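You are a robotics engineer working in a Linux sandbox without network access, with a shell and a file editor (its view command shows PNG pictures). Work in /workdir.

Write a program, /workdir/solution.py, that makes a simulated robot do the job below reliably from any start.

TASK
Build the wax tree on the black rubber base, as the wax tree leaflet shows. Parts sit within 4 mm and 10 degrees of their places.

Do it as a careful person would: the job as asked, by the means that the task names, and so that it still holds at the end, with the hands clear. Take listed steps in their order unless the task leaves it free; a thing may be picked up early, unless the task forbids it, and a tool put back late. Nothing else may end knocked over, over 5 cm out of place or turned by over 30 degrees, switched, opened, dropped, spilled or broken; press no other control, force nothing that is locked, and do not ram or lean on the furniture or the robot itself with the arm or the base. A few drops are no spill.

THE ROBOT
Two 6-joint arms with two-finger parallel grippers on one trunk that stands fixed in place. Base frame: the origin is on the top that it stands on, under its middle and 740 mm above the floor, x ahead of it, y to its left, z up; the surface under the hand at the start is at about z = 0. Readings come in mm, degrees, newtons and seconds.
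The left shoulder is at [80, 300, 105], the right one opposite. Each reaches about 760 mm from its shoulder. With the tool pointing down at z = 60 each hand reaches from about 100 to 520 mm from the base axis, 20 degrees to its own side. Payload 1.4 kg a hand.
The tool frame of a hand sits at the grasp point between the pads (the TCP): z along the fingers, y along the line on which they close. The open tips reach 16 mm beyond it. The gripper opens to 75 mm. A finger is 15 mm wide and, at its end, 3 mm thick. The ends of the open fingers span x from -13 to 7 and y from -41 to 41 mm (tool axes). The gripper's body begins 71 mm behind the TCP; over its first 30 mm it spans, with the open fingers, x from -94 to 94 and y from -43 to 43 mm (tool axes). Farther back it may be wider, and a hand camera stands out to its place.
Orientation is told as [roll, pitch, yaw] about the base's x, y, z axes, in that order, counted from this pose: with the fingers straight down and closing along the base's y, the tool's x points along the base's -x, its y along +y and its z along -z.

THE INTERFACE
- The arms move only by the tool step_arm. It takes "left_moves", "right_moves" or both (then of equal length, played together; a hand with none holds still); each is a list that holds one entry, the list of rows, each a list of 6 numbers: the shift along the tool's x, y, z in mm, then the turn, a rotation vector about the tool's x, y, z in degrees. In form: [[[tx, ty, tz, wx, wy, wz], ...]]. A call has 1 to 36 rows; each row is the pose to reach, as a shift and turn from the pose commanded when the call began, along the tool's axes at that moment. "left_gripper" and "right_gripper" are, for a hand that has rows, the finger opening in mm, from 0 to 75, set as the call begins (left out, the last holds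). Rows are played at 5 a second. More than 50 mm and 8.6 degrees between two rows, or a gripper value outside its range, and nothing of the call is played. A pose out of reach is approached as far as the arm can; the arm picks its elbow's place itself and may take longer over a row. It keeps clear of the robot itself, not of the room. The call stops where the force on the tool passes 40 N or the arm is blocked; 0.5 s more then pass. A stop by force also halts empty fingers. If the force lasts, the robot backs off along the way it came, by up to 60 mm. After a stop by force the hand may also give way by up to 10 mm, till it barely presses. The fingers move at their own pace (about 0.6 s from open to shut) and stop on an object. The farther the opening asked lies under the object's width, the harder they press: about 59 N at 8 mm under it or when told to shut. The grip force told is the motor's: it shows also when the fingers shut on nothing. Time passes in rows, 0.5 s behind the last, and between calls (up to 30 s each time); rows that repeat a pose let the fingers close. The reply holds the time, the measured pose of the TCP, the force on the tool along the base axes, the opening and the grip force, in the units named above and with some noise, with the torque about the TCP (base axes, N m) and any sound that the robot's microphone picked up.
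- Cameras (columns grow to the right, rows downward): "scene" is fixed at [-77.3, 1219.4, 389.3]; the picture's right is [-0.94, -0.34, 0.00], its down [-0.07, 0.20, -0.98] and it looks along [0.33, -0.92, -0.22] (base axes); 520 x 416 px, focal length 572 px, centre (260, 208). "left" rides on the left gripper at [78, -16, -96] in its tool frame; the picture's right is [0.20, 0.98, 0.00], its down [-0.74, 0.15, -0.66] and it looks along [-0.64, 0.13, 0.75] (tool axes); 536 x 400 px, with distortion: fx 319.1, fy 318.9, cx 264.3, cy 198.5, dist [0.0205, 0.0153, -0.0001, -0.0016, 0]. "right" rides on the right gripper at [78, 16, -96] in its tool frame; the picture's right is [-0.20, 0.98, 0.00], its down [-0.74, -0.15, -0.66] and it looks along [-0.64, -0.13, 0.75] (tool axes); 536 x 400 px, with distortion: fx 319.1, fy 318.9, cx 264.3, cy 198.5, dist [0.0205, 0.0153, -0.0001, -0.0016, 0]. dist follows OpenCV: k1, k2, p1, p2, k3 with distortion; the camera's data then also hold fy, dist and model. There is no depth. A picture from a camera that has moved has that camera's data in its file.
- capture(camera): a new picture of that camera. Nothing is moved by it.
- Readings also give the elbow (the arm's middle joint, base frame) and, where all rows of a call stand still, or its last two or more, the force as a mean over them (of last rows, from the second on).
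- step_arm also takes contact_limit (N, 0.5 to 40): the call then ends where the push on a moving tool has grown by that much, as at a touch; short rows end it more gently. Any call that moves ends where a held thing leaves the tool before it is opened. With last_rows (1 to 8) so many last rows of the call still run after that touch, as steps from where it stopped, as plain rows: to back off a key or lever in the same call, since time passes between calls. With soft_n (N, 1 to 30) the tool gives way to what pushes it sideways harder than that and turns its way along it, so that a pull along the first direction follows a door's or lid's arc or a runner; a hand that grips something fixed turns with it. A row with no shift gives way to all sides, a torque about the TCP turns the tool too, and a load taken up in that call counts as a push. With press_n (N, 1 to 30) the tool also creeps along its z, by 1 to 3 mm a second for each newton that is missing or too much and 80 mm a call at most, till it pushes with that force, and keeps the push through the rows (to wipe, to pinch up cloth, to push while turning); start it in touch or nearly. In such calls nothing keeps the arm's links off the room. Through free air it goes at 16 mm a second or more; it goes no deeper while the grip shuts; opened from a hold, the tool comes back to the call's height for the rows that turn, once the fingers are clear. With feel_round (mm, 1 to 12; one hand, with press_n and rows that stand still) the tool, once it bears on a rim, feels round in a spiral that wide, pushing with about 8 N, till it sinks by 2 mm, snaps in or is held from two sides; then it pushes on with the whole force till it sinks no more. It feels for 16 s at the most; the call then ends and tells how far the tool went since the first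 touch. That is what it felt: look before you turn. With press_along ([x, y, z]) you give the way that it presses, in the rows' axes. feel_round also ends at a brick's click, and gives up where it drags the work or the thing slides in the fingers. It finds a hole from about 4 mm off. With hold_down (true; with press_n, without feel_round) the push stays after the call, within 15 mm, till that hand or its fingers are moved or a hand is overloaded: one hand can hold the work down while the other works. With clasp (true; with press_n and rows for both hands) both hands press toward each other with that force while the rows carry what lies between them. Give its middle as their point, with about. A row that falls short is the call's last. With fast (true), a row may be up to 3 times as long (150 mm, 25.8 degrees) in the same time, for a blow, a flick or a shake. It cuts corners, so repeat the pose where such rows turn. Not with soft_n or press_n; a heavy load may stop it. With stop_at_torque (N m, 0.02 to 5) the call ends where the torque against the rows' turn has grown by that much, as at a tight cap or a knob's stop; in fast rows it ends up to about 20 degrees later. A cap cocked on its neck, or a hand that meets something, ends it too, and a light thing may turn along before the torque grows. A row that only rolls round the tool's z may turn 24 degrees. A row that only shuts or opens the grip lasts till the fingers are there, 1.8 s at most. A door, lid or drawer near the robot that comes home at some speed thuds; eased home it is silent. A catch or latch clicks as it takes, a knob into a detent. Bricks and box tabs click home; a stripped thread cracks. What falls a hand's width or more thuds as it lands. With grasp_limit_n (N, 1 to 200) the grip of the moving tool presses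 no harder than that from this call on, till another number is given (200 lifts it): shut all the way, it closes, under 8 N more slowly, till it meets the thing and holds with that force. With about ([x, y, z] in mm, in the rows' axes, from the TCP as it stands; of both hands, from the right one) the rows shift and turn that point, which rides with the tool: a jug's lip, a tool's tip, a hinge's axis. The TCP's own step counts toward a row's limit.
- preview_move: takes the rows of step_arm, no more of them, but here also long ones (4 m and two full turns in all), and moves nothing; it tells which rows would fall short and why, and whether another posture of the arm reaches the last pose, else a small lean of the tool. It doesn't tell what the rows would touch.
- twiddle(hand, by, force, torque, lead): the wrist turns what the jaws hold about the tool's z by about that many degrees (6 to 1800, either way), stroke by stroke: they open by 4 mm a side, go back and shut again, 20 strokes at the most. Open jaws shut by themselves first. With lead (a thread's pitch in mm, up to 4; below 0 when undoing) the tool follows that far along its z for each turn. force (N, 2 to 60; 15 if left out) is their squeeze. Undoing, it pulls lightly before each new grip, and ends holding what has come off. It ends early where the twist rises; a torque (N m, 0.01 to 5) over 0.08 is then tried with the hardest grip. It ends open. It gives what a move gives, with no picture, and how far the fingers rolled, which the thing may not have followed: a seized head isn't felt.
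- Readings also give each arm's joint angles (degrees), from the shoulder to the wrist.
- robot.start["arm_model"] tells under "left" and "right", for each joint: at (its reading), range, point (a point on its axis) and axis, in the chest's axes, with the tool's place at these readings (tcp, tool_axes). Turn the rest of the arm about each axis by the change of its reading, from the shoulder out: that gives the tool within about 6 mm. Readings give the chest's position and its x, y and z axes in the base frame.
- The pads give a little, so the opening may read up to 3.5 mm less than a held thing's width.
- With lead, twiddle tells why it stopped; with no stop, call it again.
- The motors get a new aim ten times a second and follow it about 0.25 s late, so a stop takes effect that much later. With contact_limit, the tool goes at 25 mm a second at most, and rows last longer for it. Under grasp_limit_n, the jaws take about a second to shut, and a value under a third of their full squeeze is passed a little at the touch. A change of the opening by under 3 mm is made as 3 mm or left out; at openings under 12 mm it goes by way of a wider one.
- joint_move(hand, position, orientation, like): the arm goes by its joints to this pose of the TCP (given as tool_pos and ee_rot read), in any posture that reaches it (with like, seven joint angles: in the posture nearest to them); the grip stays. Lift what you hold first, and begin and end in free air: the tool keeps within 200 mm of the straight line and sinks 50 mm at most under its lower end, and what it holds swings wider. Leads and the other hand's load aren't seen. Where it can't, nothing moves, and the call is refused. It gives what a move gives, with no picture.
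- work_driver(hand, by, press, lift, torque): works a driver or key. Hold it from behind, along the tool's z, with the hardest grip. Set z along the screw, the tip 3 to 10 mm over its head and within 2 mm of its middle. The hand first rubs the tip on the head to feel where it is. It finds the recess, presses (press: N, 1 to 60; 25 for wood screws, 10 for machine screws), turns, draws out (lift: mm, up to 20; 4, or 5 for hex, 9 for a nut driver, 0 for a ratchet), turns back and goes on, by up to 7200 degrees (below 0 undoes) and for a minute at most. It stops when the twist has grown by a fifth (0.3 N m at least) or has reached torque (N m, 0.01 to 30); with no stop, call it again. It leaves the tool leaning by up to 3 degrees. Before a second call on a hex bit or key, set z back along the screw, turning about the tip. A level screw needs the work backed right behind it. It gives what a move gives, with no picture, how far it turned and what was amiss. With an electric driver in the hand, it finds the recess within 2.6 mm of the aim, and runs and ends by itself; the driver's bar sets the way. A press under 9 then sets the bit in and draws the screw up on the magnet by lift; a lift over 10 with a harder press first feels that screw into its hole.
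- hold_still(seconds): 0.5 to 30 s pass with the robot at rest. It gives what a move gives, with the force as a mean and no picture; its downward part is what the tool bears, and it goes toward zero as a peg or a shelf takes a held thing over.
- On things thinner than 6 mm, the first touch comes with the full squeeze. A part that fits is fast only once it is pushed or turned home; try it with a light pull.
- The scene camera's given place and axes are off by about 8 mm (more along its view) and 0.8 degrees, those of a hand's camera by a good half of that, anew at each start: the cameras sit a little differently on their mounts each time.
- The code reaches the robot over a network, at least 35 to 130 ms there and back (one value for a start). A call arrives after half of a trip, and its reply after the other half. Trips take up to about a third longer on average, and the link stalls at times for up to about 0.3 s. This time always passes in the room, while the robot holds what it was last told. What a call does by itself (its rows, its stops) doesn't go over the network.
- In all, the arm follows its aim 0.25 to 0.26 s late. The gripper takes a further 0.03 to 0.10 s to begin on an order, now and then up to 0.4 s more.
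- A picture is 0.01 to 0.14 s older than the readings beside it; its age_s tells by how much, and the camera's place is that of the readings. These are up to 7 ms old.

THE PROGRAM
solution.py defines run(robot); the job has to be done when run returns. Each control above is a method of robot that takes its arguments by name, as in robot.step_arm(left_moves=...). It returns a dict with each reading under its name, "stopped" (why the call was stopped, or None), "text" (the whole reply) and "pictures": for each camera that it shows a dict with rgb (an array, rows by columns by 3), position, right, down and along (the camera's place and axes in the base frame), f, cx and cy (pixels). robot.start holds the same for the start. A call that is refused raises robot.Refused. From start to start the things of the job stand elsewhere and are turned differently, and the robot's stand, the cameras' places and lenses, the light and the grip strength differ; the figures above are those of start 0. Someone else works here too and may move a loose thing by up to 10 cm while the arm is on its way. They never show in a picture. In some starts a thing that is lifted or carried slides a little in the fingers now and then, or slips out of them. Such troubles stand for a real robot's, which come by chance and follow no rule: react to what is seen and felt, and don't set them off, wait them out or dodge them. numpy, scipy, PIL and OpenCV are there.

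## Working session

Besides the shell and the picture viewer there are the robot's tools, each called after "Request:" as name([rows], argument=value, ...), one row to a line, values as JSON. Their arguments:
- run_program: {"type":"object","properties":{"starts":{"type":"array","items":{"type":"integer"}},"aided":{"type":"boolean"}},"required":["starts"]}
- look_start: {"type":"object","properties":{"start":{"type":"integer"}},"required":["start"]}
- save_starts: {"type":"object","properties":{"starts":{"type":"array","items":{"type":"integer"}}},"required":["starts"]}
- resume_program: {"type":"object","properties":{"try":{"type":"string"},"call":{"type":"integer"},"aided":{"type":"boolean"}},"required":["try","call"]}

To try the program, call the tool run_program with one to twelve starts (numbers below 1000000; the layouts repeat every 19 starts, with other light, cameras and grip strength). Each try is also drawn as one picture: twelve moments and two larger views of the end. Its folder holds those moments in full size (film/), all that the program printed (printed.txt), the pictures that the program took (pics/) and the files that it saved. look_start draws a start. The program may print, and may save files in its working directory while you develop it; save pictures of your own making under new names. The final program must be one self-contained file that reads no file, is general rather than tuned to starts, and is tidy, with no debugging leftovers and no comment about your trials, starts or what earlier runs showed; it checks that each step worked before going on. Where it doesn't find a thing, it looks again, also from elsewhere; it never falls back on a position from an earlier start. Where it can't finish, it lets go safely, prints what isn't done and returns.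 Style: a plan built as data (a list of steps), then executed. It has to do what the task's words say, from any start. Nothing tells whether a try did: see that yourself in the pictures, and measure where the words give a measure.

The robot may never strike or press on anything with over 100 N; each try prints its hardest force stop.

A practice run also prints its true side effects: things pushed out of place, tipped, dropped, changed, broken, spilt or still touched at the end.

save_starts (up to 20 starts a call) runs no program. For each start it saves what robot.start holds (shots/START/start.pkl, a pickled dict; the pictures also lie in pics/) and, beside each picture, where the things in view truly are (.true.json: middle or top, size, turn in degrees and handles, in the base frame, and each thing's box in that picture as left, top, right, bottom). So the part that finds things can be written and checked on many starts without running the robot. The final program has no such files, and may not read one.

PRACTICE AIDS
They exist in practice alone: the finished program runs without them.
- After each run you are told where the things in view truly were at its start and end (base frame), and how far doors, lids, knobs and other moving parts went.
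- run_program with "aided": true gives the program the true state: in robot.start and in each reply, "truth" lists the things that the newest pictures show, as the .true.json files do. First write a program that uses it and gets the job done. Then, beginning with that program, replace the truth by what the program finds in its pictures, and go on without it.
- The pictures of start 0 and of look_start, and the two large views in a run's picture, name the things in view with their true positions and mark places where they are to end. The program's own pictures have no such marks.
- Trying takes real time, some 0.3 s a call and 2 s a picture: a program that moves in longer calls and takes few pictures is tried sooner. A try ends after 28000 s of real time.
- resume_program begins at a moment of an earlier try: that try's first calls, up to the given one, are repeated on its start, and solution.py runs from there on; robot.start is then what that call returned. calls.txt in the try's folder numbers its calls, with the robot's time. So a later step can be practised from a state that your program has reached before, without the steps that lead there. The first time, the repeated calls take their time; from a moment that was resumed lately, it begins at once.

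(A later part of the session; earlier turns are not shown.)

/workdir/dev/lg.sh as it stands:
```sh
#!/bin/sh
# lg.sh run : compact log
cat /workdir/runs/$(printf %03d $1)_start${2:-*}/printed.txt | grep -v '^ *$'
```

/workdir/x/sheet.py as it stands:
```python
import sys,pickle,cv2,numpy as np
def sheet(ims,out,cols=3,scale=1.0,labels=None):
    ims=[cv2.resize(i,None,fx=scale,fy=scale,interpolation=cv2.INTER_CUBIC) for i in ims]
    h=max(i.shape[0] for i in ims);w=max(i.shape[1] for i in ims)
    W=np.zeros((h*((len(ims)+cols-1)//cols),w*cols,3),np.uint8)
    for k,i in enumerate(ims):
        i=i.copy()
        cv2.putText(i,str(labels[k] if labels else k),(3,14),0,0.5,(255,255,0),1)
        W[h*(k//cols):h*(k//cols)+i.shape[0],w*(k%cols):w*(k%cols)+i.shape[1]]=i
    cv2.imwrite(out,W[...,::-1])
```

```bash
cd /workdir && cat src/h_* src/i_*
```

```text
# ---------------------------------------------------------------- getting about

def posture(reach, height, yaw, tilt):
    return inverse(shift(reach * X) @ grasp_pose(height, yaw, tilt))


def view_postures():
    ahead = np.array([posture(*choice) for choice in grid(range(130, 560, 60), range(70, 330, 50), (-50, -25, 0, 25, 50),
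                                                           range(-20, 71, 15))])
    ahead = ahead[leeway(ahead) > 4]
    swings = np.random.default_rng(0).uniform(0, 20, len(ahead))
    return np.vstack([ahead + np.outer(swings + first, np.eye(6)[0]) for first in range(-120, 120, 20)])


TUCKED, ALOFT, VIEWS = posture(150, 180, 0, 14), posture(300, 340, 0, 55), view_postures()
MAST = np.array([(-0.25 * z, 0, z, 55) for z in range(20, 500, 60)])
COLUMNS = np.array([(x, y, z, 45) for x, y, _ in FEET.values() for z in (20, 60, 100)])
HAND_BALLS = np.array([(85, 0, -100, 30), (35, 0, -110, 30), (-45, 0, -130, 50), (-85, 0, -166, 45)]
                      + [(x, side * y, z, r) for side in (-1, 1)
                         for x, y, z, r in [(-5, 38, -2, 20), (-20, 35, -45, 40), (-60, 30, -75, 45)]])
TABLE = grid(range(0, 620, 40), range(-480, 740, 40), [20])


class Pilot(World):
    """Moves the arms clear of all things, and points their cameras."""

    CLUTTER = 24  # boards, blocks and bars are no higher
    LEAFLET_FOOT, LEAFLET_LEAN = 450, 35  # the leaflet stands behind the parts, and no nearer than this
    OTHER_JOB = (280, 420)  # tall things may stand this far ahead, and this far to the right of the base

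    @staticmethod
    def arm_balls(arm, joints=None):
        joints = arm.joints if joints is None else joints
        knots = carry(arm.foot.place(), forward(joints)[1])
        links = np.vstack([np.linspace(a, b, 6) for a, b in zip(knots, knots[1:])])
        return np.r_[np.c_[links, np.full(len(links), 50)], np.c_[carry(arm.poses(joints), HAND_BALLS[:, :3]), HAND_BALLS[:, 3]]]

    def obstacles(self, *skipped):
        sure = [thing for thing in self.things if thing not in skipped and (thing.parent or len(thing.eyes) > 1)]
        return np.vstack([MAST, COLUMNS] + [thing.balls() for thing in sure])

    @staticmethod
    def load_balls(arm):
        if not arm.held:
            return np.zeros((0, 4))
        return np.c_[carry(arm.held.pose, arm.held.kind.balls[:, :3]), arm.held.kind.balls[:, 3]]

    def clearance(self, arm, joints, opening, balls, load=True):
        """For each posture, the distance of hand, load and forearm from the nearest of some balls; 60 at the most."""
        local = carry(inv(arm.poses(joints)), balls[:, :3])
        near = (np.abs(local - [-8, 0, -75]) - balls[:, 3:] < [172, 130, 185]).all(-1)
        points, gaps = local[near], np.full(near.shape, np.inf)
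        folded = np.c_[points[:, 0], np.abs(points[:, 1]) - opening / 2, points[:, 2]]
        from_fingers = np.maximum(FINGERS[1].distance(folded), norm(np.maximum(folded * [1, -1, 1] - [6.4, 0, 15], 0), axis=1))
        gaps[near] = np.min([from_fingers, HAND.distance(points)]
                            + [norm(points - ball[:3], axis=1) - ball[3] for ball in self.load_balls(arm) if load], axis=0)
        _, elbow, pitch, side = np.moveaxis(carry(arm.foot.place(), forward(joints)[1]), 1, 0)
        for knot in side, pitch, (elbow + 2 * pitch) / 3, (2 * elbow + pitch) / 3:
            gaps = np.minimum(gaps, norm(knot[:, None] - balls[:, :3], axis=-1) - 45)
        return np.minimum((gaps - balls[:, 3]).min(1), 60)

    def corners(self, arm, joints, opening):
        fingers = [shape.points + side * opening / 2 * Y for side, shape in FINGERS.items()]
        return carry(arm.poses(joints), np.vstack(fingers + [HAND.points, self.load_balls(arm)[:, :3]]))

    def room(self, corners, reach):
        """How far hands are from where the leaflet and the next job may be, if parts stand as far out as `reach`."""
        x, y, z = np.moveaxis(corners, -1, 0)
        foot = np.maximum(self.LEAFLET_FOOT, np.reshape(reach, (-1, 1)) + 25)
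        leaflet = (foot - x) * np.cos(self.LEAFLET_LEAN * RAD) + z * np.sin(self.LEAFLET_LEAN * RAD)
        base = max([thing.pose[1, 3] for thing in self.loose('base')], default=FEET['left'][1])
        other_job = np.maximum(self.OTHER_JOB[0] - x, y - base + self.OTHER_JOB[1])
        return np.minimum(np.minimum(leaflet, other_job), x + 120).min(-1)

    def route(self, arm, goal, opening, balls):
        """The postures through which the way to a goal is short and clear, and many postures along that way."""
        start = arm.joints

        def drawn(joints, toward, share):
            return joints + share * (toward - joints) * [0, 1, 1, 1, 1, 1]

        routes = [[goal]]
        for toward, share in itertools.product((ALOFT, TUCKED), (0.2, 0.4, 0.7, 1)):
            first, middle, last = (drawn(joints, toward, share) for joints in (start, (start + goal) / 2, goal))
            routes += [[middle, goal], [first, goal], [last, goal], [first, last, goal]]
        ends = np.array([start, goal])
        reach, least = arm.poses(ends)[:, 0, 3].max(), min(self.clearance(arm, ends, opening, balls).min(), 12) - 4
        ways = [np.vstack([np.linspace(a, b, 2 + int(norm((b - a) * [1, 1, 1, 0.7, 0.5, 0.3]) / 2))
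                           for a, b in zip([start] + route, route)]) for route in routes]
        best, best_cost = None, np.inf
        for route, way in sorted(zip(routes, ways), key=lambda pair: len(pair[1])):
            if len(way) >= best_cost:
                break
            clear, corners = self.clearance(arm, way, opening, balls), self.corners(arm, way, opening)
            margins = np.array([clear, corners[..., 2].min(1) - self.CLUTTER, self.room(corners, reach) / 2 + 20])
            cost = len(way) + 5 * len(route) + (np.maximum(28 - margins, 0) ** 2).sum() / 15
            if clear.min() >= least and leeway(way).min() >= min(leeway(ends).min(), 3) - 1 and cost < best_cost:
                best, best_cost = (route, way), cost
        if best is None:
            raise Trouble(f'the {arm.side} arm has no free way')
        return best

    def travel(self, arm, goal, opening=None):
        """Takes an arm to a posture; the other arm makes room first if it is in the way."""
        other, width = self.other(arm), max(arm.opening, opening or 0)
        route, way = self.route(arm, goal, width, self.obstacles(arm.held))
        if self.clearance(arm, np.vstack([way, raised(goal, -50)]), width, self.arm_balls(other)).min() < 35:
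            self.tuck(other)
            route, _ = self.route(arm, goal, width, np.r_[self.obstacles(arm.held), self.arm_balls(other)])
        for joints in route:
            arm.glide(joints, opening)

    def tuck(self, arm):
        balls = np.r_[self.obstacles(arm.held), self.arm_balls(self.other(arm))]
        for joints in self.route(arm, TUCKED, arm.opening, balls)[0]:
            arm.glide(joints)

    @staticmethod
    def sights(arm, views, points, radius):
        """For each posture and point: whether a ball there is in plain view past the open fingers, and the way to it."""
        cameras, lens = arm.poses(views) @ arm.camera.pose, arm.lens
        back = inv(arm.camera.pose)
        hand = [Solid('black', shape, back @ shift(side * 37.5 * Y)) for side, shape in FINGERS.items()]
        free = cv2.distanceTransform(np.pad(1 - lens.paint(hand + [Solid('black', PALM, back)]), 1), cv2.DIST_L2, 3)
        seen = carry(inv(cameras).astype(np.float32), points.astype(np.float32))
        pixels = seen[..., :2] / np.maximum(seen[..., 2:], 1) * lens.focal + lens.centre + 1
        column, row = np.moveaxis(np.clip(pixels, 0, lens.size + 1).astype(int), -1, 0)
        return free[row, column] * seen[..., 2] > radius * lens.focal[0], points - cameras[:, None, :3, 3]

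    def best_view(self, arm, views, merits, balls):
        """The posture of the highest merit that is well clear of all things, and that merit."""
        for batch in np.array_split(np.argsort(-merits)[:1500], 15):
            corners = self.corners(arm, views[batch], 75)
            clear = (self.clearance(arm, views[batch], 75, balls) > 40) & (self.room(corners, 0) > 10)
            for i in batch[clear & (corners[..., 2].min(1) > 85) & (merits[batch] > 0)][:1]:
                return merits[i], views[i]
        return 0, None

    def survey(self, done, near=None, most=45):
        """Looks over the table, first round the known things or near a given point, till `done()` holds."""
        fresh = np.ones(len(TABLE))
        for _ in range(most):
            if done():
                return True
            doubtful = [thing for thing in self.things if len(thing.eyes) < 2 and not thing.parent]
            anchors = [near] if near is not None else [thing.middle() for thing in self.things if thing not in doubtful]
            away = norm(TABLE[:, None] - (anchors or [self.arms[0].tool.place()[:3, 3]]), axis=-1).min(1)
            points = np.vstack([TABLE] + [thing.middle() for thing in doubtful])
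            weights = np.r_[fresh / (1 + (away / 130) ** 4), [3 * 0.5 ** thing.sought for thing in doubtful]]

            def coverage(arm, views):
                plain, ways = self.sights(arm, views, points, 22)
                far = norm(ways, axis=-1)
                return plain * np.clip((420 - far) / 130, 0, 1) * np.clip(-2.5 * ways[..., 2] / far - 0.8, 0, 1)

            options = []
            for arm in self.arms if self.loose('base') else self.arms[:1]:
                stride = norm((VIEWS - arm.joints) * [1, 1, 1, 0.5, 0.5, 0.3], axis=1)
                views, stride = VIEWS[stride > 12][::3], stride[stride > 12][::3]
                merits = coverage(arm, views) @ weights / (1 + (stride / 70) ** 2) * (0.3 if arm.held else 1)
                options.append((*self.best_view(arm, views, merits, self.obstacles(arm.held)), arm))
            merit, view, arm = max(options, key=lambda option: option[0])
            if not merit:
                break
            self.travel(arm, view, None if arm.held else 75)
            self.look(arm, explore=True)
            covered = coverage(arm, arm.joints[None])[0]
            fresh *= 1 - 0.8 * covered[:len(TABLE)]
            for thing, share in zip(doubtful, covered[len(TABLE):]):
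                thing.sought += 2 * share
        return done()

    def watch(self, arm, point, goal):
        """Brings the other camera to where it sees a point from the side while an arm works there; gives its arm or none."""
        other = self.other(arm)
        views = np.vstack([other.joints, VIEWS])
        plain, ways = (a[:, 0] for a in self.sights(other, views, point[None], 42))
        far, sight = norm(ways, axis=1), unit(point - (arm.poses(goal) @ arm.camera.pose)[:3, 3])
        merits = plain * norm(np.cross(unit(ways), sight), axis=1) ** 2 / np.maximum(far, 220)
        solids = [solid._replace(pose=arm.poses(goal) @ inv(arm.tool.place()) @ solid.pose) for solid in arm.solids()]
        solids += [Solid('', thing.kind.shape, thing.place()) for thing in self.things if thing is not arm.held]
        for spot in point, point + 12 * Z:
            hidden = np.zeros(plain.sum(), bool)
            for _, shape, pose in solids:
                hidden |= np.isfinite(shape.hit(carry(inv(pose), spot), -unit(ways[plain]) @ pose[:3, :3]))
            merits[plain] *= 1 - 0.5 * hidden
        merits /= 1 + norm(views - other.joints, axis=1) ** 0.5 / 25
        balls = np.r_[self.obstacles(), self.arm_balls(arm)]
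        merit, view = self.best_view(other, views, merits, np.r_[balls, self.arm_balls(arm, goal)])
        if merit and norm(view - other.joints) > 0:
            for joints in self.route(other, view, 75, balls)[0]:
                other.glide(joints, 75)
        return [other] if merit else []
# ---------------------------------------------------------------- picking and putting

Transfer = namedtuple('Transfer', 'cost arm thing grasp width seat', defaults=[None] * 5)
NO_TRANSFER = Transfer(np.inf)


def cheapest(transfers):
    return min(transfers, key=lambda transfer: transfer.cost, default=NO_TRANSFER)


class Seat(namedtuple('Seat', 'parent pose')):
    """Where a part belongs: a pose on another thing, or on the table."""

    def place(self):
        return self.parent.place() @ self.pose if self.parent else self.pose

    def turns(self, kind):
        """The seats in which a part of this kind looks as it does in this one."""
        return [Seat(self.parent, self.pose @ turn(yaw * Z)) for yaw in range(0, 360, kind.period or 20)]

    def offset(self, thing):
        """How far a thing is beside the seat and above it, and by how much it is tilted and turned."""
        pose = inv(self.place()) @ thing.place()
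        return norm(pose[:2, 3]), pose[2, 3], lean(pose), abs(wrap(heading(pose[:3, 0]), thing.kind.period or 1))


class Fitter(Pilot):
    """Takes parts and sets them into their seats."""

    ROOM_TO_PICK, ROOM_ON_TREE = 24, 12  # how much wider than a part the fingers open
    SQUEEZE = 30  # N
    HOVER = 3  # a part is lined up this far over its seat's rim
    CREEP = [0.2, 0.05, 0.2, 0.4, 1, 0.4]  # how a part may shift between the pads as it is pulled or pushed

    def hold_costs(self, arm, poses, opening, balls):
        """How awkward it is to work in each pose; infinite where it can't be done."""
        joints = arm.solve(poses)
        costs, left = np.full(poses.shape[:-2], np.inf), leeway(joints)
        can = left > 4
        if can.any():
            clear, corners = self.clearance(arm, joints[can], opening, balls, False), self.corners(arm, joints[can], opening)
            body, places = carry(poses[can], HAND.points)[..., 2].min(1), poses[can][:, :3, 3]
            cost = (30 / left[can] + np.maximum(9 - clear, 0) ** 2 / 3 + np.maximum(40 - body, 0) ** 2 / 40
                    + np.minimum(self.room(corners, places[:, 0]), 0) ** 2 / 100
                    + 3 * (norm(places - arm.stand[:3, 3], axis=1) / 400) ** 2)
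            costs[can] = np.where((clear > 1) & (body > 2), cost, np.inf)
        return costs

    def gape(self, thing, width):
        return width + (self.ROOM_ON_TREE if thing.parent else self.ROOM_TO_PICK)

    @staticmethod
    def grasps(kind, grip, place):
        """The tool's poses on a part for one of its grips, with the tips off the ground, and how awkward each is."""
        choices = grid(grip.headings, range(-60, 76, 5) if lean(place) < 30 else range(-120, 121, 3))
        poses = place @ grasp_pose(grip.height, *choices.T)
        tips = carry(poses, grid((-6, 6.4), (-grip.width / 2 - 12, grip.width / 2 + 12), [14.8]))[..., 2].min(1)
        rise = np.maximum(carry(place, kind.shape.points)[:, 2].min() + 0.7 - tips, 0)
        poses[:, 2, 3] += rise
        good = np.abs(poses[:, 2, 1]) < 0.2
        return inv(place) @ poses[good], (grip.cost + rise + np.minimum(((choices[:, 1] - 22) / 14) ** 2, 25))[good]

    def transfers(self, thing, place, seats):
        """For each seat the easiest way to get a thing into it from a place with one grasp."""
        best, balls = [NO_TRANSFER] * len(seats), self.obstacles(thing)
        for arm, grip in itertools.product(self.arms, thing.kind.grips):
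            grasps, costs = self.grasps(thing.kind, grip, place)
            if len(grasps):
                costs += self.hold_costs(arm, place @ grasps, self.gape(thing, grip.width), balls)
            can = np.isfinite(costs)
            if can.any():
                best = [cheapest([rival, self.delivery(arm, thing, grasps[can], costs[can], grip.width, seat, balls)])
                        for rival, seat in zip(best, seats)]
        return best

    def delivery(self, arm, thing, grasps, costs, width, seat, balls):
        """The best of some grasps for working at a seat."""
        turns = seat.turns(thing.kind)
        poses = np.array([turned.place() for turned in turns])[:, None] @ grasps
        costs = costs + self.hold_costs(arm, poses, width + self.ROOM_ON_TREE, balls)
        way, grasp = np.unravel_index(costs.argmin(), costs.shape)
        return Transfer(costs.min(), arm, thing, grasps[grasp], width, turns[way])

    def servo(self, arm, look, goal, point, tolerance, patience=30):
        """Nudges an arm till `look()` shows it in the posture `goal()`. The tolerance widens as the tries go by."""
        for tries in range(patience):
            look()
            rates = arm.strictness(point, tolerance)
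            if norm(rates @ (goal() - arm.joints)) < 1.3 + 1.5 * tries / patience or not arm.mend(goal(), rates):
                return
        raise Trouble(f'the {arm.side} hand does not come to rest at its goal')

    def confirm(self, arms, *things):
        """Looks with some arms, and makes sure that their pictures do not speak against these things' places."""
        seen = [thing for arm in arms for thing in self.look(arm)]
        for thing in things:
            if thing not in self.things or thing.misses and thing not in seen:
                raise Trouble(f'the {thing.name} is not where it should be')

    def shake(self, thing):
        """Allows for what a touch may have done to a thing and to all below it."""
        for each in thing.stack():
            each.loosen(self.jolt(each) * (0.05 if each.parent else 0.005))

    def pick(self, arm, thing, grasp, width):
        def goal():
            return arm.solve(thing.place() @ grasp)

        def look():
            self.confirm([arm], thing)

        self.travel(arm, raised(goal(), 65), self.gape(thing, width))
        for height in 32, 3:
            look()
            arm.glide(raised(goal(), height), pace=0.6)
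        self.servo(arm, look, goal, PINCH, [0.9, 0.9, 1.5, 2, 2, 3])
        arm.grip(0, grasp_limit_n=self.SQUEEZE)
        self.shake(thing)
        if not width - 4 < arm.opening < width + 4:
            arm.grip(self.gape(thing, width))
            raise Trouble(f'the fingers did not close on the {thing.name}')
        thing.attach(arm.tool)
        arm.held = thing
        thing.loosen(self.slide(thing, [0.4, 1.2, 0.4, 2, 1.5, 3]))
        look()
        arm.lift(55)
        thing.loosen(self.slide(thing, self.CREEP))
        look()

    def release(self, arm, parent):
        thing = arm.held
        arm.grip(arm.opening + self.ROOM_ON_TREE)
        thing.attach(parent)
        arm.held = None

    def lay(self, arm, pose):
        """Lays the held thing down on the table."""
        thing = arm.held
        self.travel(arm, raised(arm.solve(pose @ inv(thing.pose)), 45))
        self.confirm([arm], thing)
        arm.glide(raised(arm.solve(pose @ inv(thing.pose)), 2), pace=0.4, straight=True)
        self.release(arm, None)
        thing.pose = shift((pose[2, 3] - thing.pose[2, 3]) * Z) @ thing.pose
        thing.loosen(variance([1.5, 1.5, 1.5, 3, 3, 3]))
        arm.lift(55)
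        self.look(arm)

    def put(self, arm, seat):
        """Lines the held part up over its seat, lowers it well into it, and lets go. The tree is loose and bears no push."""
        thing, depth = arm.held, arm.held.kind.depth

        def tip():
            return thing.pose[:3, 3]

        def entry():
            return arm.solve(seat.place() @ shift((depth - 1) * Z) @ inv(thing.pose))

        def hover():
            return entry() + SHOULDER * (self.HOVER + 1) / arm.rates(tip())[2, 1]

        def height():
            return seat.offset(thing)[1]

        def look():
            self.confirm(eyes, thing, seat.parent)

        def feel():
            thing.loosen(self.slide(thing, self.CREEP))
            self.shake(seat.parent)
            look()

        def enter():
            self.servo(arm, look, hover, tip(), [0.25, 0.25, 1.6, 1.3, 1.3, 1.7 if thing.kind.period else 15])
            above = arm.joints
            for _ in range(3):
                arm.sink(tip(), height() - depth + 4.2)
                feel()
                beside = seat.offset(thing)[0]
                if height() < depth - 2.5 and beside < 2.5:
                    return True
                if beside > (0.9 if height() > depth - 1.2 else 2.5):
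                    break
            arm.nudge((above - arm.joints) * SHOULDER)
            feel()
            return False

        self.travel(arm, raised(entry(), 45))
        self.confirm([arm], thing, seat.parent)
        eyes = [arm] + self.watch(arm, carry(seat.place(), (depth + 5) * Z), entry())
        look()
        arm.glide(raised(entry(), 7), pace=0.6, straight=True)
        if not any(enter() for _ in range(4)):
            raise Trouble(f'the {thing.name} does not find its seat')
        for force in [] if thing.kind.foot else [0, 2, 6]:
            if height() < 3.5:
                break
            way = arm.rates(tip())[:3, 1]
            if not force and (height() - 2) * norm(way[:2]) < -way[2]:
                arm.sink(tip(), height() - 2)
            else:
                arm.press(raised(arm.joints, 1 - height()), tip(), force)
            feel()
        self.release(arm, seat.parent)
        thing.pose = shift(-height() * Z) @ thing.pose
        thing.loosen(variance([0.3, 0.3, 2, 3, 3, 3]))
        self.shake(seat.parent)
        self.confirm(eyes)
        arm.lift(50)
        self.shake(thing)
        look()
```

```bash
cd /workdir && cat src/j_* dev/util.py dev/sh.py dev/ed.py
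```

```text
# ---------------------------------------------------------------- the job

Step = namedtuple('Step', 'part count seats')  # the seats are poses on the top part of the trunk

CUPS = [spoke @ shift([0, CUP_CIRCLE, 3.4]) for spoke in SPOKES]
PLAN = [
    Step('button', 1, [shift(8.1 * Z)]),
    Step('wheel', 1, [shift(30 * Z) @ turn(yaw * Z) for yaw in range(0, 72, 6)]),
    Step('ring', 5, CUPS),
    Step('wheel', 1, [shift(46 * Z)]),
    Step('crescent', 5, CUPS),
    Step('wheel', 1, [shift(46 * Z)]),
    Step('drop', 5, CUPS),
    Step('star', 1, [shift(46 * Z) @ spoke for spoke in SPOKES]),
]


class Builder(Fitter):
    """Works through a plan, and sets right what goes wrong on the way."""

    WELL_SEATED = (2.5, 2.5, 10, 6)  # bounds for `Seat.offset`
    SPARE_TRIES = 14

    def __init__(self, robot, plan):
        super().__init__(robot)
        self.left = list(plan)

    def top(self):
        """The highest part of the trunk that an earlier step has set."""
        trunk = [thing for thing in self.things if thing.stack()[-1].name == 'base' and not thing.kind.foot]
        height = 1 + sum(step.count == 1 for step in PLAN[:len(PLAN) - len(self.left)])
        return max((thing for thing in trunk if len(thing.stack()) <= height), key=lambda thing: (len(thing.stack()), len(thing.eyes)))

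    def missing(self):
        """The names of the parts that have not been found."""
        wanted = Counter(['base'] + [step.part for step in PLAN for _ in range(step.count)])
        return wanted - Counter(thing.name for thing in self.things if thing.parent or len(thing.eyes) > 1)

    def outlook(self, seat):
        """How awkward the patterns of the later steps will be if this step's part goes into a seat."""
        cost = 0
        for step in self.left[1:]:
            seats = [Seat(seat.parent, seat.pose @ pose) for pose in step.seats]
            if step.count == 1:
                seat = seats[0]
            elif self.loose(step.part):
                parts = sorted(self.loose(step.part), key=lambda thing: thing.pose[0, 3])
                thing = parts[len(parts) // 2]
                cost += sum(min(transfer.cost, 60) ** 2 / 30 for transfer in self.transfers(thing, thing.pose, seats))
        return cost

    def choose(self, step, things, seats):
        """The next transfer: the easiest where there is a choice, and the hardest first where all have to be made."""
        table = [self.transfers(thing, thing.place(), seats) for thing in things]
        by_seat = [cheapest(column) for column in zip(*table)]
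        if step.count == 1:
            return min(by_seat, key=lambda transfer: transfer.cost + (
                self.outlook(transfer.seat) if transfer.arm and len(seats) > 1 else 0))
        possible = [transfer for transfer in by_seat + [cheapest(row) for row in table] if transfer.cost < np.inf]
        return max(possible, key=lambda transfer: transfer.cost, default=NO_TRANSFER)

    def advance(self, step):
        """Sets one more part of a step, or sets one again that is askew. Tells whether the step was complete."""
        top = self.top()
        seats = [Seat(top, pose) for pose in step.seats]
        sitting = {thing: min(seats, key=lambda seat: sum(seat.offset(thing)))
                   for thing in self.things if thing.parent is top and thing.name == step.part}
        askew = [thing for thing, seat in sitting.items() if np.greater(seat.offset(thing), self.WELL_SEATED).any()]
        free = [seat for seat in seats if not any(seat is taken for taken in sitting.values())]
        if len(sitting) >= step.count and not askew:
            return True
        arm = next((arm for arm in self.arms if arm.held), None)
        if arm is None:
            if len(sitting) >= step.count:
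                transfer = self.choose(step, askew[:1], [sitting[askew[0]]])
            else:
                transfer = self.choose(step, self.loose(step.part), free)
            if transfer.cost == np.inf:
                raise Trouble(f'no hand can bring a {step.part} to its seat')
            arm, free = transfer.arm, [transfer.seat]
            self.pick(arm, transfer.thing, transfer.grasp, transfer.width)
        transfer = cheapest(self.delivery(arm, arm.held, inv(arm.held.pose)[None], 0, arm.opening, seat, self.obstacles(arm.held))
                            for seat in free)
        if transfer.cost == np.inf:
            raise Trouble(f'the {step.part} sits badly in the hand')
        self.put(arm, transfer.seat)
        return False

    def recover(self):
        """Gets the hands clear after a mishap, and drops the beliefs that have proved wrong."""
        for arm in self.arms:
            if arm.held and arm.opening < 3:
                self.forget(arm.held)
            if self.clearance(arm, arm.joints[None], arm.opening, self.obstacles(arm.held))[0] < 15 or arm.tool.place()[2, 3] < 70:
                arm.lift(45)
            self.look(arm, explore=True)
        for thing in list(self.things):
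            if thing.misses > 1 and not self.borne(thing) and not isinstance(thing.parent, Tool):
                self.forget(thing)

    def do(self, step):
        troubled = False
        for _ in range(step.count + self.SPARE_TRIES):
            try:
                if troubled:
                    self.recover()
                self.survey(lambda: not self.missing())
                if self.advance(step):
                    return True
                troubled = False
            except (Trouble, self.robot.Refused) as trouble:
                print(f'Setting a {step.part}: {trouble}.')
                troubled = True
        return False

    def build(self):
        for arm in self.arms:
            arm.settle()
            self.look(arm, explore=True)
        while self.left and self.do(self.left[0]):
            self.left.pop(0)
        for arm in self.arms:
            self.tuck(arm)


def run(robot):
    builder = Builder(robot, PLAN)
    builder.build()
import sys,pickle,time
sys.path.insert(0,'/workdir/x');sys.path.insert(0,'/workdir/dev')
import wax
from wax import *
from sheet import sheet
np.set_printoptions(precision=2,suppress=True,linewidth=200)
def overlay(W,arm,pic,sc=2,gamma=.8):
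    im=cv2.resize((255*(pic.rgb/255)**gamma).astype(np.uint8),None,fx=sc,fy=sc,interpolation=cv2.INTER_CUBIC)
    hands,things=W.solids(arm)
    for t,s in list(things.items())+[(None,h) for h in hands]:
        P,N=pic.contour(s,W.hiding(arm,t) if t else [])
        c=(255,128,0) if t is None else (255,0,255) if t.misses else (0,255,255) if len(t.eyes)>1 else (255,255,255)
        for u in((pic.pixels(carry(s.pose,P))+.5)*sc).astype(int): im[u[1],u[0]]=c;im[u[1],u[0]-1]=c
    return im[::-1,::-1].copy()
def desc(t):
    T=t.place();return f"{t.name}({T[0,3]:.1f},{T[1,3]:.1f},{T[2,3]:.1f} y{heading(T[:3,0]):.0f} l{lean(T):.1f} e{len(t.eyes)} m{t.misses})"
class Rec:
    """robot proxy that counts calls and logs replies"""
    def __init__(s,robot):
        s._r=robot;s.start=robot.start;s.Refused=robot.Refused;s.n=0;s.last=robot.start;s.log=[];s.t0=time.time();s.truth=None
    def __getattr__(s,name):
        if name.startswith('_'): raise AttributeError(name)
        def f(**k):
            s.n+=1;r=getattr(s._r,name)(**k)
            if name!='capture': s.last=r
            else: s.truth=r.get('truth')
            ex={a:b for a,b in r.items() if not a.startswith(('left','right','chest','truth','pictures','text','time_s')) and b}
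            if ex: print('   !!',s.n,name,ex)
            return r
        return f
    def __getstate__(s): return {'n':s.n}
def snap(W,arm,tag):
    cv2.imwrite(f'o_{W.robot.n:04d}_{arm.side[0]}_{tag}.jpg',overlay(W,arm,W.lastpic)[...,::-1],[1,92])
_cap=World.capture
def cap(s,arm):
    World.lastpic=_cap(s,arm);return World.lastpic
World.capture=cap
def save(W,extra=None):
    pickle.dump((W,extra),open(f'ck_{W.robot.n}.pkl','wb'));print('CHECKPOINT',W.robot.n)
def load(path,R):
    W,extra=pickle.load(open(path,'rb'));R.n=W.robot.n;W.robot=R
    for a in W.arms: a.robot=R
    return W,extra
def instrument(R,every=True):
    ol=World.look;oln=World.learn;ot=World.track;notes=[]
    def learn(s,rates,fit,floor):
        o=oln(s,rates,fit,floor);notes.append(f'{fit.share:.2f}/{fit.count}/{o[1]:.0f}');return o
    def track(s,p,arm,t,*a):
        n=len(notes);r=ot(s,p,arm,t,*a)
        if len(notes)>n: notes[-1]=t.name[:2]+('*' if t.parent and not isinstance(t.parent,Thing) else '')+notes[-1]
        elif r is False: notes.append(t.name[:2]+'MISS')
        return r
    def look(s,arm,explore=False):
        notes.clear();before=list(s.things);seen=ol(s,arm,explore)
        o=f"{R.n} t{R.last['time_s']} look {arm.side[0]} "+' '.join(notes)
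        new=[desc(t) for t in s.things if t not in before];lost=[desc(t) for t in before if t not in s.things]
        if new:o+=f' NEW {new}'
        if lost:o+=f' LOST {lost}'
        print(o)
        f=getattr(World,'focus',None)
        if f and f[0] in s.things:
            t,seat=f;M,H=t.seen_from(seat.parent);print('      in seat',six_of(inv(seat.pose)@M),'sd',np.sqrt(np.diag(H@s.belief.spread@H.T))[:3],'on',six_of(seat.parent.place()) if seat.parent else '')
        if every: snap(s,arm,'')
        back=inv(arm.camera.place())
        pickle.dump(dict(n=R.n,side=arm.side,cam=arm.camera.place(),tools=[(back@a.tool.place(),a.opening) for a in s.arms],things=[(t.name,back@t.place(),t in seen,t.misses) for t in s.things]),open('looks.pkl','ab'))
        return seen
    World.look=look;World.learn=learn;World.track=track
    on=Arm.nudge;og=Arm.glide;ogr=Arm.grip;op=Arm.play;om=Arm.mend;osk=Arm.sink;opr=Arm.press;oput=Fitter.put
    def nudge(a,c):
        q=a.joints;tag[0]='nudge';on(a,c);print('      nudge',c,'got',a.joints-q)
    def glide(a,g,*b,**k):
        tag[0]='glide'
        try: og(a,g,*b,**k)
        finally: print('      glide',a.side,g.round(),'err',a.joints-g,a.tool.place()[:3,3].round(),'F',a.force)
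    def mend(a,g,r):
        print('      error',r@(g-a.joints));om(a,g,r)
    def grip(a,*b,**k):
        tag[0]='grip';ogr(a,*b,**k);print('      grip',b,a.opening,R.last[a.side+'_gripper_force'])
    def sink(a,p,d):
        q=a.joints;tag[0]='sink';osk(a,p,d);print(f'      SINK {d:.1f}',a.joints-q,'F',a.force)
    def press(a,g,p,f):
        q=a.joints;tag[0]='press';opr(a,g,p,f);print('      PRESS',f,g-q,'got',a.joints-q,'F',R.log[-2]['F'])
    def play(a,rows,*b,**k):
        e=dict(n=R.n,side=a.side,tag=tag[0],q0=a.joints,aim0=a.aim,rows=np.vstack(rows),held=a.held and a.held.name)
        op(a,rows,*b,**k);e.update(q1=a.joints,F=a.force);R.log.append(e);pickle.dump(e,open('moves.pkl','ab'))
    def put(s,arm,seat,*b):
        World.focus=(arm.held,seat)
        try: return oput(s,arm,seat,*b)
        finally: World.focus=None
    opick=Fitter.pick;oadv=Builder.advance
    def pick(s,arm,t,g,w):
        print('PICK',R.n,arm.side,desc(t),'width',w,'tilt %.0f'%((180-lean(g))*-np.sign(g[2,0])));opick(s,arm,t,g,w);print('in hand',six_of(t.pose@g))
    def advance(s,step):
        save(s);print('TREE',' '.join(f'{t.name[:2]}({t.pose[2,3]:.1f} l{lean(t.pose):.0f} y{wrap(heading(t.pose[:3,0]),36):.0f})' for t in s.things if isinstance(t.parent,Thing)))
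        return oadv(s,step)
    Fitter.pick=pick;Builder.advance=advance
    tag=[''];Arm.nudge=nudge;Arm.glide=glide;Arm.grip=grip;Arm.play=play;Arm.mend=mend;Arm.sink=sink;Arm.press=press;Fitter.put=put
def records(path):
    f=open(path,'rb')
    while True:
        try: yield pickle.load(f)
        except EOFError: return
import sys,glob,cv2
sys.path.insert(0,'/workdir/x')
from sheet import sheet
# usage: sh.py run cols scale n1 n2 ...
run=glob.glob(f'/workdir/runs/{int(sys.argv[1]):03d}_*')[0]
fs=[glob.glob(f'{run}/o_{int(n):04d}_*')[0] for n in sys.argv[4:]]
sheet([cv2.imread(f)[...,::-1] for f in fs],'/workdir/v/a.png',int(sys.argv[2]),float(sys.argv[3]),sys.argv[4:])
def ed(f,*pairs):
    f='/workdir/src/'+[x for x in __import__('os').listdir('/workdir/src') if x.startswith(f)][0]
    s=open(f).read()
    for a,b in zip(pairs[::2],pairs[1::2]):
        assert s.count(a)==1,(f,s.count(a),a)
        s=s.replace(a,b)
    open(f,'w').write(s)
```

```bash
cd /workdir && for s in 19 1 2 3; do echo == $s; dev/lg.sh 18 $s | grep -E 'Setting a|Traceback|Error|Trouble|PICK|LOST|!!' | cut -c1-200; done
```

```text
== 19
PICK 24 left button(153.7,178.5,0.0 y-0 l0.0 e2 m0) width 19 tilt 10
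PICK 77 left wheel(289.8,267.7,-0.0 y51 l0.0 e5 m0) width 19 tilt 25
PICK 108 left ring(295.2,-174.0,5.0 y84 l0.2 e2 m0) width 6 tilt 30
PICK 141 right ring(478.4,-193.4,5.0 y84 l0.5 e8 m0) width 6 tilt 30
PICK 175 right ring(432.0,-188.8,5.0 y83 l0.3 e12 m0) width 6 tilt 30
PICK 205 right ring(386.2,-183.8,5.0 y83 l0.2 e17 m0) width 6 tilt 30
PICK 233 right ring(340.5,-178.7,5.0 y84 l0.1 e10 m0) width 6 tilt 30
PICK 264 left wheel(428.6,333.9,0.1 y26 l0.0 e6 m0) width 19 tilt 25
PICK 300 left crescent(300.3,-123.7,5.0 y84 l0.3 e11 m0) width 6 tilt 25
PICK 336 right crescent(483.2,-143.5,5.0 y84 l0.4 e19 m0) width 6 tilt 35
PICK 367 right crescent(437.5,-138.5,5.0 y84 l0.4 e22 m0) width 6 tilt 30
PICK 398 right crescent(391.7,-133.6,5.0 y84 l0.4 e26 m0) width 6 tilt 35
PICK 429 right crescent(346.1,-128.8,5.1 y84 l0.3 e25 m0) width 6 tilt 30
PICK 461 left wheel(426.7,431.1,-0.0 y21 l0.1 e5 m0) width 19 tilt 30
PICK 501 right drop(249.1,164.9,4.9 y93 l0.2 e10 m0) width 6 tilt 35
PICK 534 left drop(433.1,174.3,5.0 y92 l0.3 e16 m0) width 6 tilt 30
PICK 568 left drop(387.1,172.0,5.0 y93 l0.3 e17 m0) width 6 tilt 30
PICK 598 left drop(341.1,169.7,4.9 y93 l0.1 e17 m0) width 6 tilt 35
PICK 627 left drop(295.1,167.4,5.0 y94 l0.3 e19 m0) width 6 tilt 35
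PICK 659 left star(346.9,346.6,0.1 y39 l0.1 e8 m0) width 7 tilt 30
== 1
PICK 35 left button(414.2,94.3,0.0 y-0 l0.1 e4 m0) width 19 tilt 20
PICK 95 left wheel(331.8,325.8,-0.1 y45 l0.1 e6 m0) width 19 tilt 25
PICK 126 right ring(277.7,-182.9,5.0 y98 l0.1 e5 m0) width 6 tilt 30
PICK 157 right ring(186.8,-194.3,4.9 y97 l0.0 e5 m0) width 6 tilt 15
PICK 187 right ring(369.2,-170.0,5.0 y98 l0.6 e12 m0) width 6 tilt 25
PICK 217 right ring(232.6,-188.1,5.0 y98 l0.1 e8 m0) width 6 tilt 25
PICK 247 right ring(323.8,-175.8,5.0 y98 l0.2 e15 m0) width 6 tilt 25
PICK 276 left wheel(162.0,174.5,0.1 y59 l0.0 e6 m0) width 19 tilt 25
PICK 309 left crescent(181.1,-143.7,5.0 y98 l0.1 e13 m0) width 6 tilt 35
PICK 342 right crescent(363.4,-119.1,4.9 y98 l0.4 e23 m0) width 6 tilt 30
PICK 373 right crescent(226.6,-137.9,5.0 y98 l0.2 e19 m0) width 6 tilt 30
PICK 406 right crescent(272.1,-132.3,5.0 y98 l0.4 e24 m0) width 6 tilt 30
PICK 437 right crescent(317.6,-126.3,5.0 y98 l0.2 e32 m0) width 6 tilt 30
PICK 467 left wheel(206.2,307.9,-0.0 y1 l0.0 e4 m0) width 19 tilt 25
PICK 501 right drop(264.2,175.7,5.0 y86 l0.3 e6 m0) width 6 tilt 35
PICK 534 left drop(447.7,162.6,5.1 y86 l0.2 e18 m0) width 6 tilt 30
PICK 565 left drop(401.7,165.7,5.1 y86 l0.1 e20 m0) width 6 tilt 35
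PICK 594 left drop(355.9,169.1,5.0 y87 l0.1 e16 m0) width 6 tilt 30
PICK 624 left drop(309.9,172.3,5.0 y86 l0.1 e13 m0) width 6 tilt 35
PICK 656 right star(365.3,-291.4,0.2 y5 l0.4 e14 m0) width 7 tilt 30
== 2
PICK 46 left button(98.6,143.6,-0.0 y0 l0.1 e2 m0) width 19 tilt 10
PICK 111 left wheel(117.8,490.9,0.0 y41 l0.1 e5 m0) width 19 tilt 20
PICK 144 left ring(461.7,148.8,5.0 y96 l0.2 e3 m0) width 6 tilt 25
PICK 178 left ring(415.8,142.9,5.1 y97 l0.3 e6 m0) width 6 tilt 25
PICK 211 left ring(278.5,127.2,5.0 y97 l0.3 e9 m0) width 6 tilt 25
PICK 245 left ring(369.8,137.7,5.0 y96 l0.2 e13 m0) width 6 tilt 25
PICK 278 left ring(324.1,132.5,4.9 y97 l0.3 e14 m0) width 6 tilt 25
PICK 311 left wheel(296.0,587.6,-0.0 y20 l0.0 e11 m0) width 19 tilt 25
PICK 343 left crescent(409.6,192.7,5.0 y96 l0.3 e12 m0) width 6 tilt 10
PICK 377 left crescent(363.9,187.6,5.0 y96 l0.3 e11 m0) width 6 tilt 10
PICK 407 left crescent(455.2,197.9,5.0 y96 l0.4 e17 m0) width 6 tilt 25
PICK 442 left crescent(272.7,177.0,5.0 y97 l0.2 e14 m0) width 6 tilt 30
PICK 476 left crescent(318.5,182.4,5.0 y97 l0.2 e17 m0) width 6 tilt 20
PICK 511 left wheel(416.6,623.3,-0.1 y25 l0.0 e15 m0) width 19 tilt 30
PICK 544 left drop(419.1,486.8,5.0 y90 l0.2 e13 m0) width 17 tilt 30
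PICK 574 left drop(373.1,486.7,5.0 y90 l0.4 e17 m0) width 17 tilt 25
PICK 604 left drop(327.1,487.0,5.0 y90 l0.1 e13 m0) width 17 tilt 30
PICK 634 left drop(465.1,486.6,5.1 y90 l0.2 e17 m0) width 6 tilt 30
Setting a drop: the left arm has no free way.
PICK 636 left drop(465.1,486.6,5.1 y90 l0.2 e17 m0) width 6 tilt 30
Setting a drop: the left arm has no free way.
PICK 638 left drop(465.1,486.6,5.1 y90 l0.2 e17 m0) width 6 tilt 30
Setting a drop: the left arm has no free way.
PICK 640 left drop(465.1,486.6,5.1 y90 l0.2 e17 m0) width 6 tilt 30
Setting a drop: the left arm has no free way.
PICK 642 left drop(465.1,486.6,5.1 y90 l0.2 e17 m0) width 6 tilt 30
Setting a drop: the left arm has no free way.
PICK 644 left drop(465.1,486.6,5.1 y90 l0.2 e17 m0) width 6 tilt 30
Setting a drop: the left arm has no free way.
PICK 646 left drop(465.1,486.6,5.1 y90 l0.2 e17 m0) width 6 tilt 30
Setting a drop: the left arm has no free way.
PICK 648 left drop(465.1,486.6,5.1 y90 l0.2 e17 m0) width 6 tilt 30
Setting a drop: the left arm has no free way.
PICK 650 left drop(465.1,486.6,5.1 y90 l0.2 e17 m0) width 6 tilt 30
Setting a drop: the left arm has no free way.
PICK 652 left drop(465.1,486.6,5.1 y90 l0.2 e17 m0) width 6 tilt 30
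Setting a drop: the left arm has no free way.
PICK 654 left drop(465.1,486.6,5.1 y90 l0.2 e17 m0) width 6 tilt 30
Setting a drop: the left arm has no free way.
PICK 656 left drop(465.1,486.6,5.1 y90 l0.2 e17 m0) width 6 tilt 30
Setting a drop: the left arm has no free way.
PICK 658 left drop(465.1,486.6,5.1 y90 l0.2 e17 m0) width 6 tilt 30
Setting a drop: the left arm has no free way.
PICK 660 left drop(465.1,486.6,5.1 y90 l0.2 e17 m0) width 6 tilt 30
Setting a drop: the left arm has no free way.
PICK 662 left drop(465.1,486.6,5.1 y90 l0.2 e17 m0) width 6 tilt 30
Setting a drop: the left arm has no free way.
PICK 664 left drop(465.1,486.6,5.1 y90 l0.2 e17 m0) width 6 tilt 30
Setting a drop: the left arm has no free way.
== 3
23 t39.0 look r 0.92/124/0 ba0.72/46/3 cr1.00/43/4 ri0.97/38/3 cr1.00/59/2 cr1.00/41/2 cr0.77/39/3 ri1.00/39/2 crMISS 0.98/42/1 NEW ['ring(299.4,-267.9,5.0 y99 l0.1 e1 m0)'] LOST ['crescent(352.6,-223
33 t59.9 look r ba1.00/39/2 st0.98/51/2 dr0.86/21/3 buMISS dr0.91/23/0 1.00/48/0 0.86/22/1 NEW ['button(152.8,-21.9,0.0 y0 l0.0 e1 m0)', 'drop(162.5,88.6,5.0 y89 l0.0 e1 m0)'] LOST ['button(145.3,-36.
PICK 43 right button(152.8,-21.1,-0.0 y0 l0.0 e2 m0) width 19 tilt 20
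PICK 76 left wheel(357.3,269.4,0.0 y40 l0.0 e11 m0) width 19 tilt 25
PICK 109 right ring(211.7,-280.8,5.0 y99 l0.1 e3 m0) width 6 tilt 25
PICK 139 right ring(257.0,-272.8,5.0 y100 l0.0 e7 m0) width 6 tilt 25
PICK 174 right ring(392.5,-249.1,5.0 y100 l0.1 e7 m0) width 6 tilt 25
PICK 205 right ring(347.1,-257.0,5.0 y100 l0.2 e9 m0) width 6 tilt 25
PICK 242 right ring(301.8,-265.1,5.0 y100 l0.3 e11 m0) width 6 tilt 20
PICK 272 left wheel(525.8,284.2,0.0 y0 l0.1 e7 m0) width 19 tilt 30
PICK 305 right crescent(338.8,-207.5,4.9 y100 l0.2 e15 m0) width 23 tilt 25
PICK 338 right crescent(202.3,-231.3,4.9 y100 l0.2 e8 m0) width 6 tilt 25
PICK 372 right crescent(248.0,-223.5,5.0 y100 l0.2 e15 m0) width 6 tilt 30
PICK 403 right crescent(293.3,-215.9,4.9 y100 l0.3 e17 m0) width 6 tilt 30
PICK 435 right crescent(383.7,-201.9,5.0 y99 l0.5 e19 m0) width 6 tilt 30
PICK 464 right wheel(158.3,269.6,0.0 y44 l0.0 e3 m0) width 19 tilt 40
Setting a wheel: the right arm has no free way.
PICK 467 right wheel(158.3,269.6,0.0 y44 l0.0 e3 m0) width 19 tilt 40
Setting a wheel: the right arm has no free way.
PICK 470 right wheel(158.3,269.6,0.0 y44 l0.0 e3 m0) width 19 tilt 40
Setting a wheel: the right arm has no free way.
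PICK 473 right wheel(158.3,269.6,0.0 y44 l0.0 e3 m0) width 19 tilt 40
Setting a wheel: the right arm has no free way.
PICK 476 right wheel(158.3,269.6,0.0 y44 l0.0 e3 m0) width 19 tilt 40
Setting a wheel: the right arm has no free way.
PICK 479 right wheel(158.3,269.6,0.0 y44 l0.0 e3 m0) width 19 tilt 40
Setting a wheel: the right arm has no free way.
PICK 482 right wheel(158.3,269.6,0.0 y44 l0.0 e3 m0) width 19 tilt 40
Setting a wheel: the right arm has no free way.
PICK 485 right wheel(158.3,269.6,0.0 y44 l0.0 e3 m0) width 19 tilt 40
Setting a wheel: the right arm has no free way.
PICK 488 right wheel(158.3,269.6,0.0 y44 l0.0 e3 m0) width 19 tilt 40
Setting a wheel: the right arm has no free way.
PICK 491 right wheel(158.3,269.6,0.0 y44 l0.0 e3 m0) width 19 tilt 40
Setting a wheel: the right arm has no free way.
PICK 494 right wheel(158.3,269.6,0.0 y44 l0.0 e3 m0) width 19 tilt 40
Setting a wheel: the right arm has no free way.
PICK 497 right wheel(158.3,269.6,0.0 y44 l0.0 e3 m0) width 19 tilt 40
Setting a wheel: the right arm has no free way.
PICK 500 right wheel(158.3,269.6,0.0 y44 l0.0 e3 m0) width 19 tilt 40
Setting a wheel: the right arm has no free way.
PICK 503 right wheel(158.3,269.6,0.0 y44 l0.0 e3 m0) width 19 tilt 40
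Setting a wheel: the right arm has no free way.
PICK 506 right wheel(158.3,269.6,0.0 y44 l0.0 e3 m0) width 19 tilt 40
Setting a wheel: the right arm has no free way.
```

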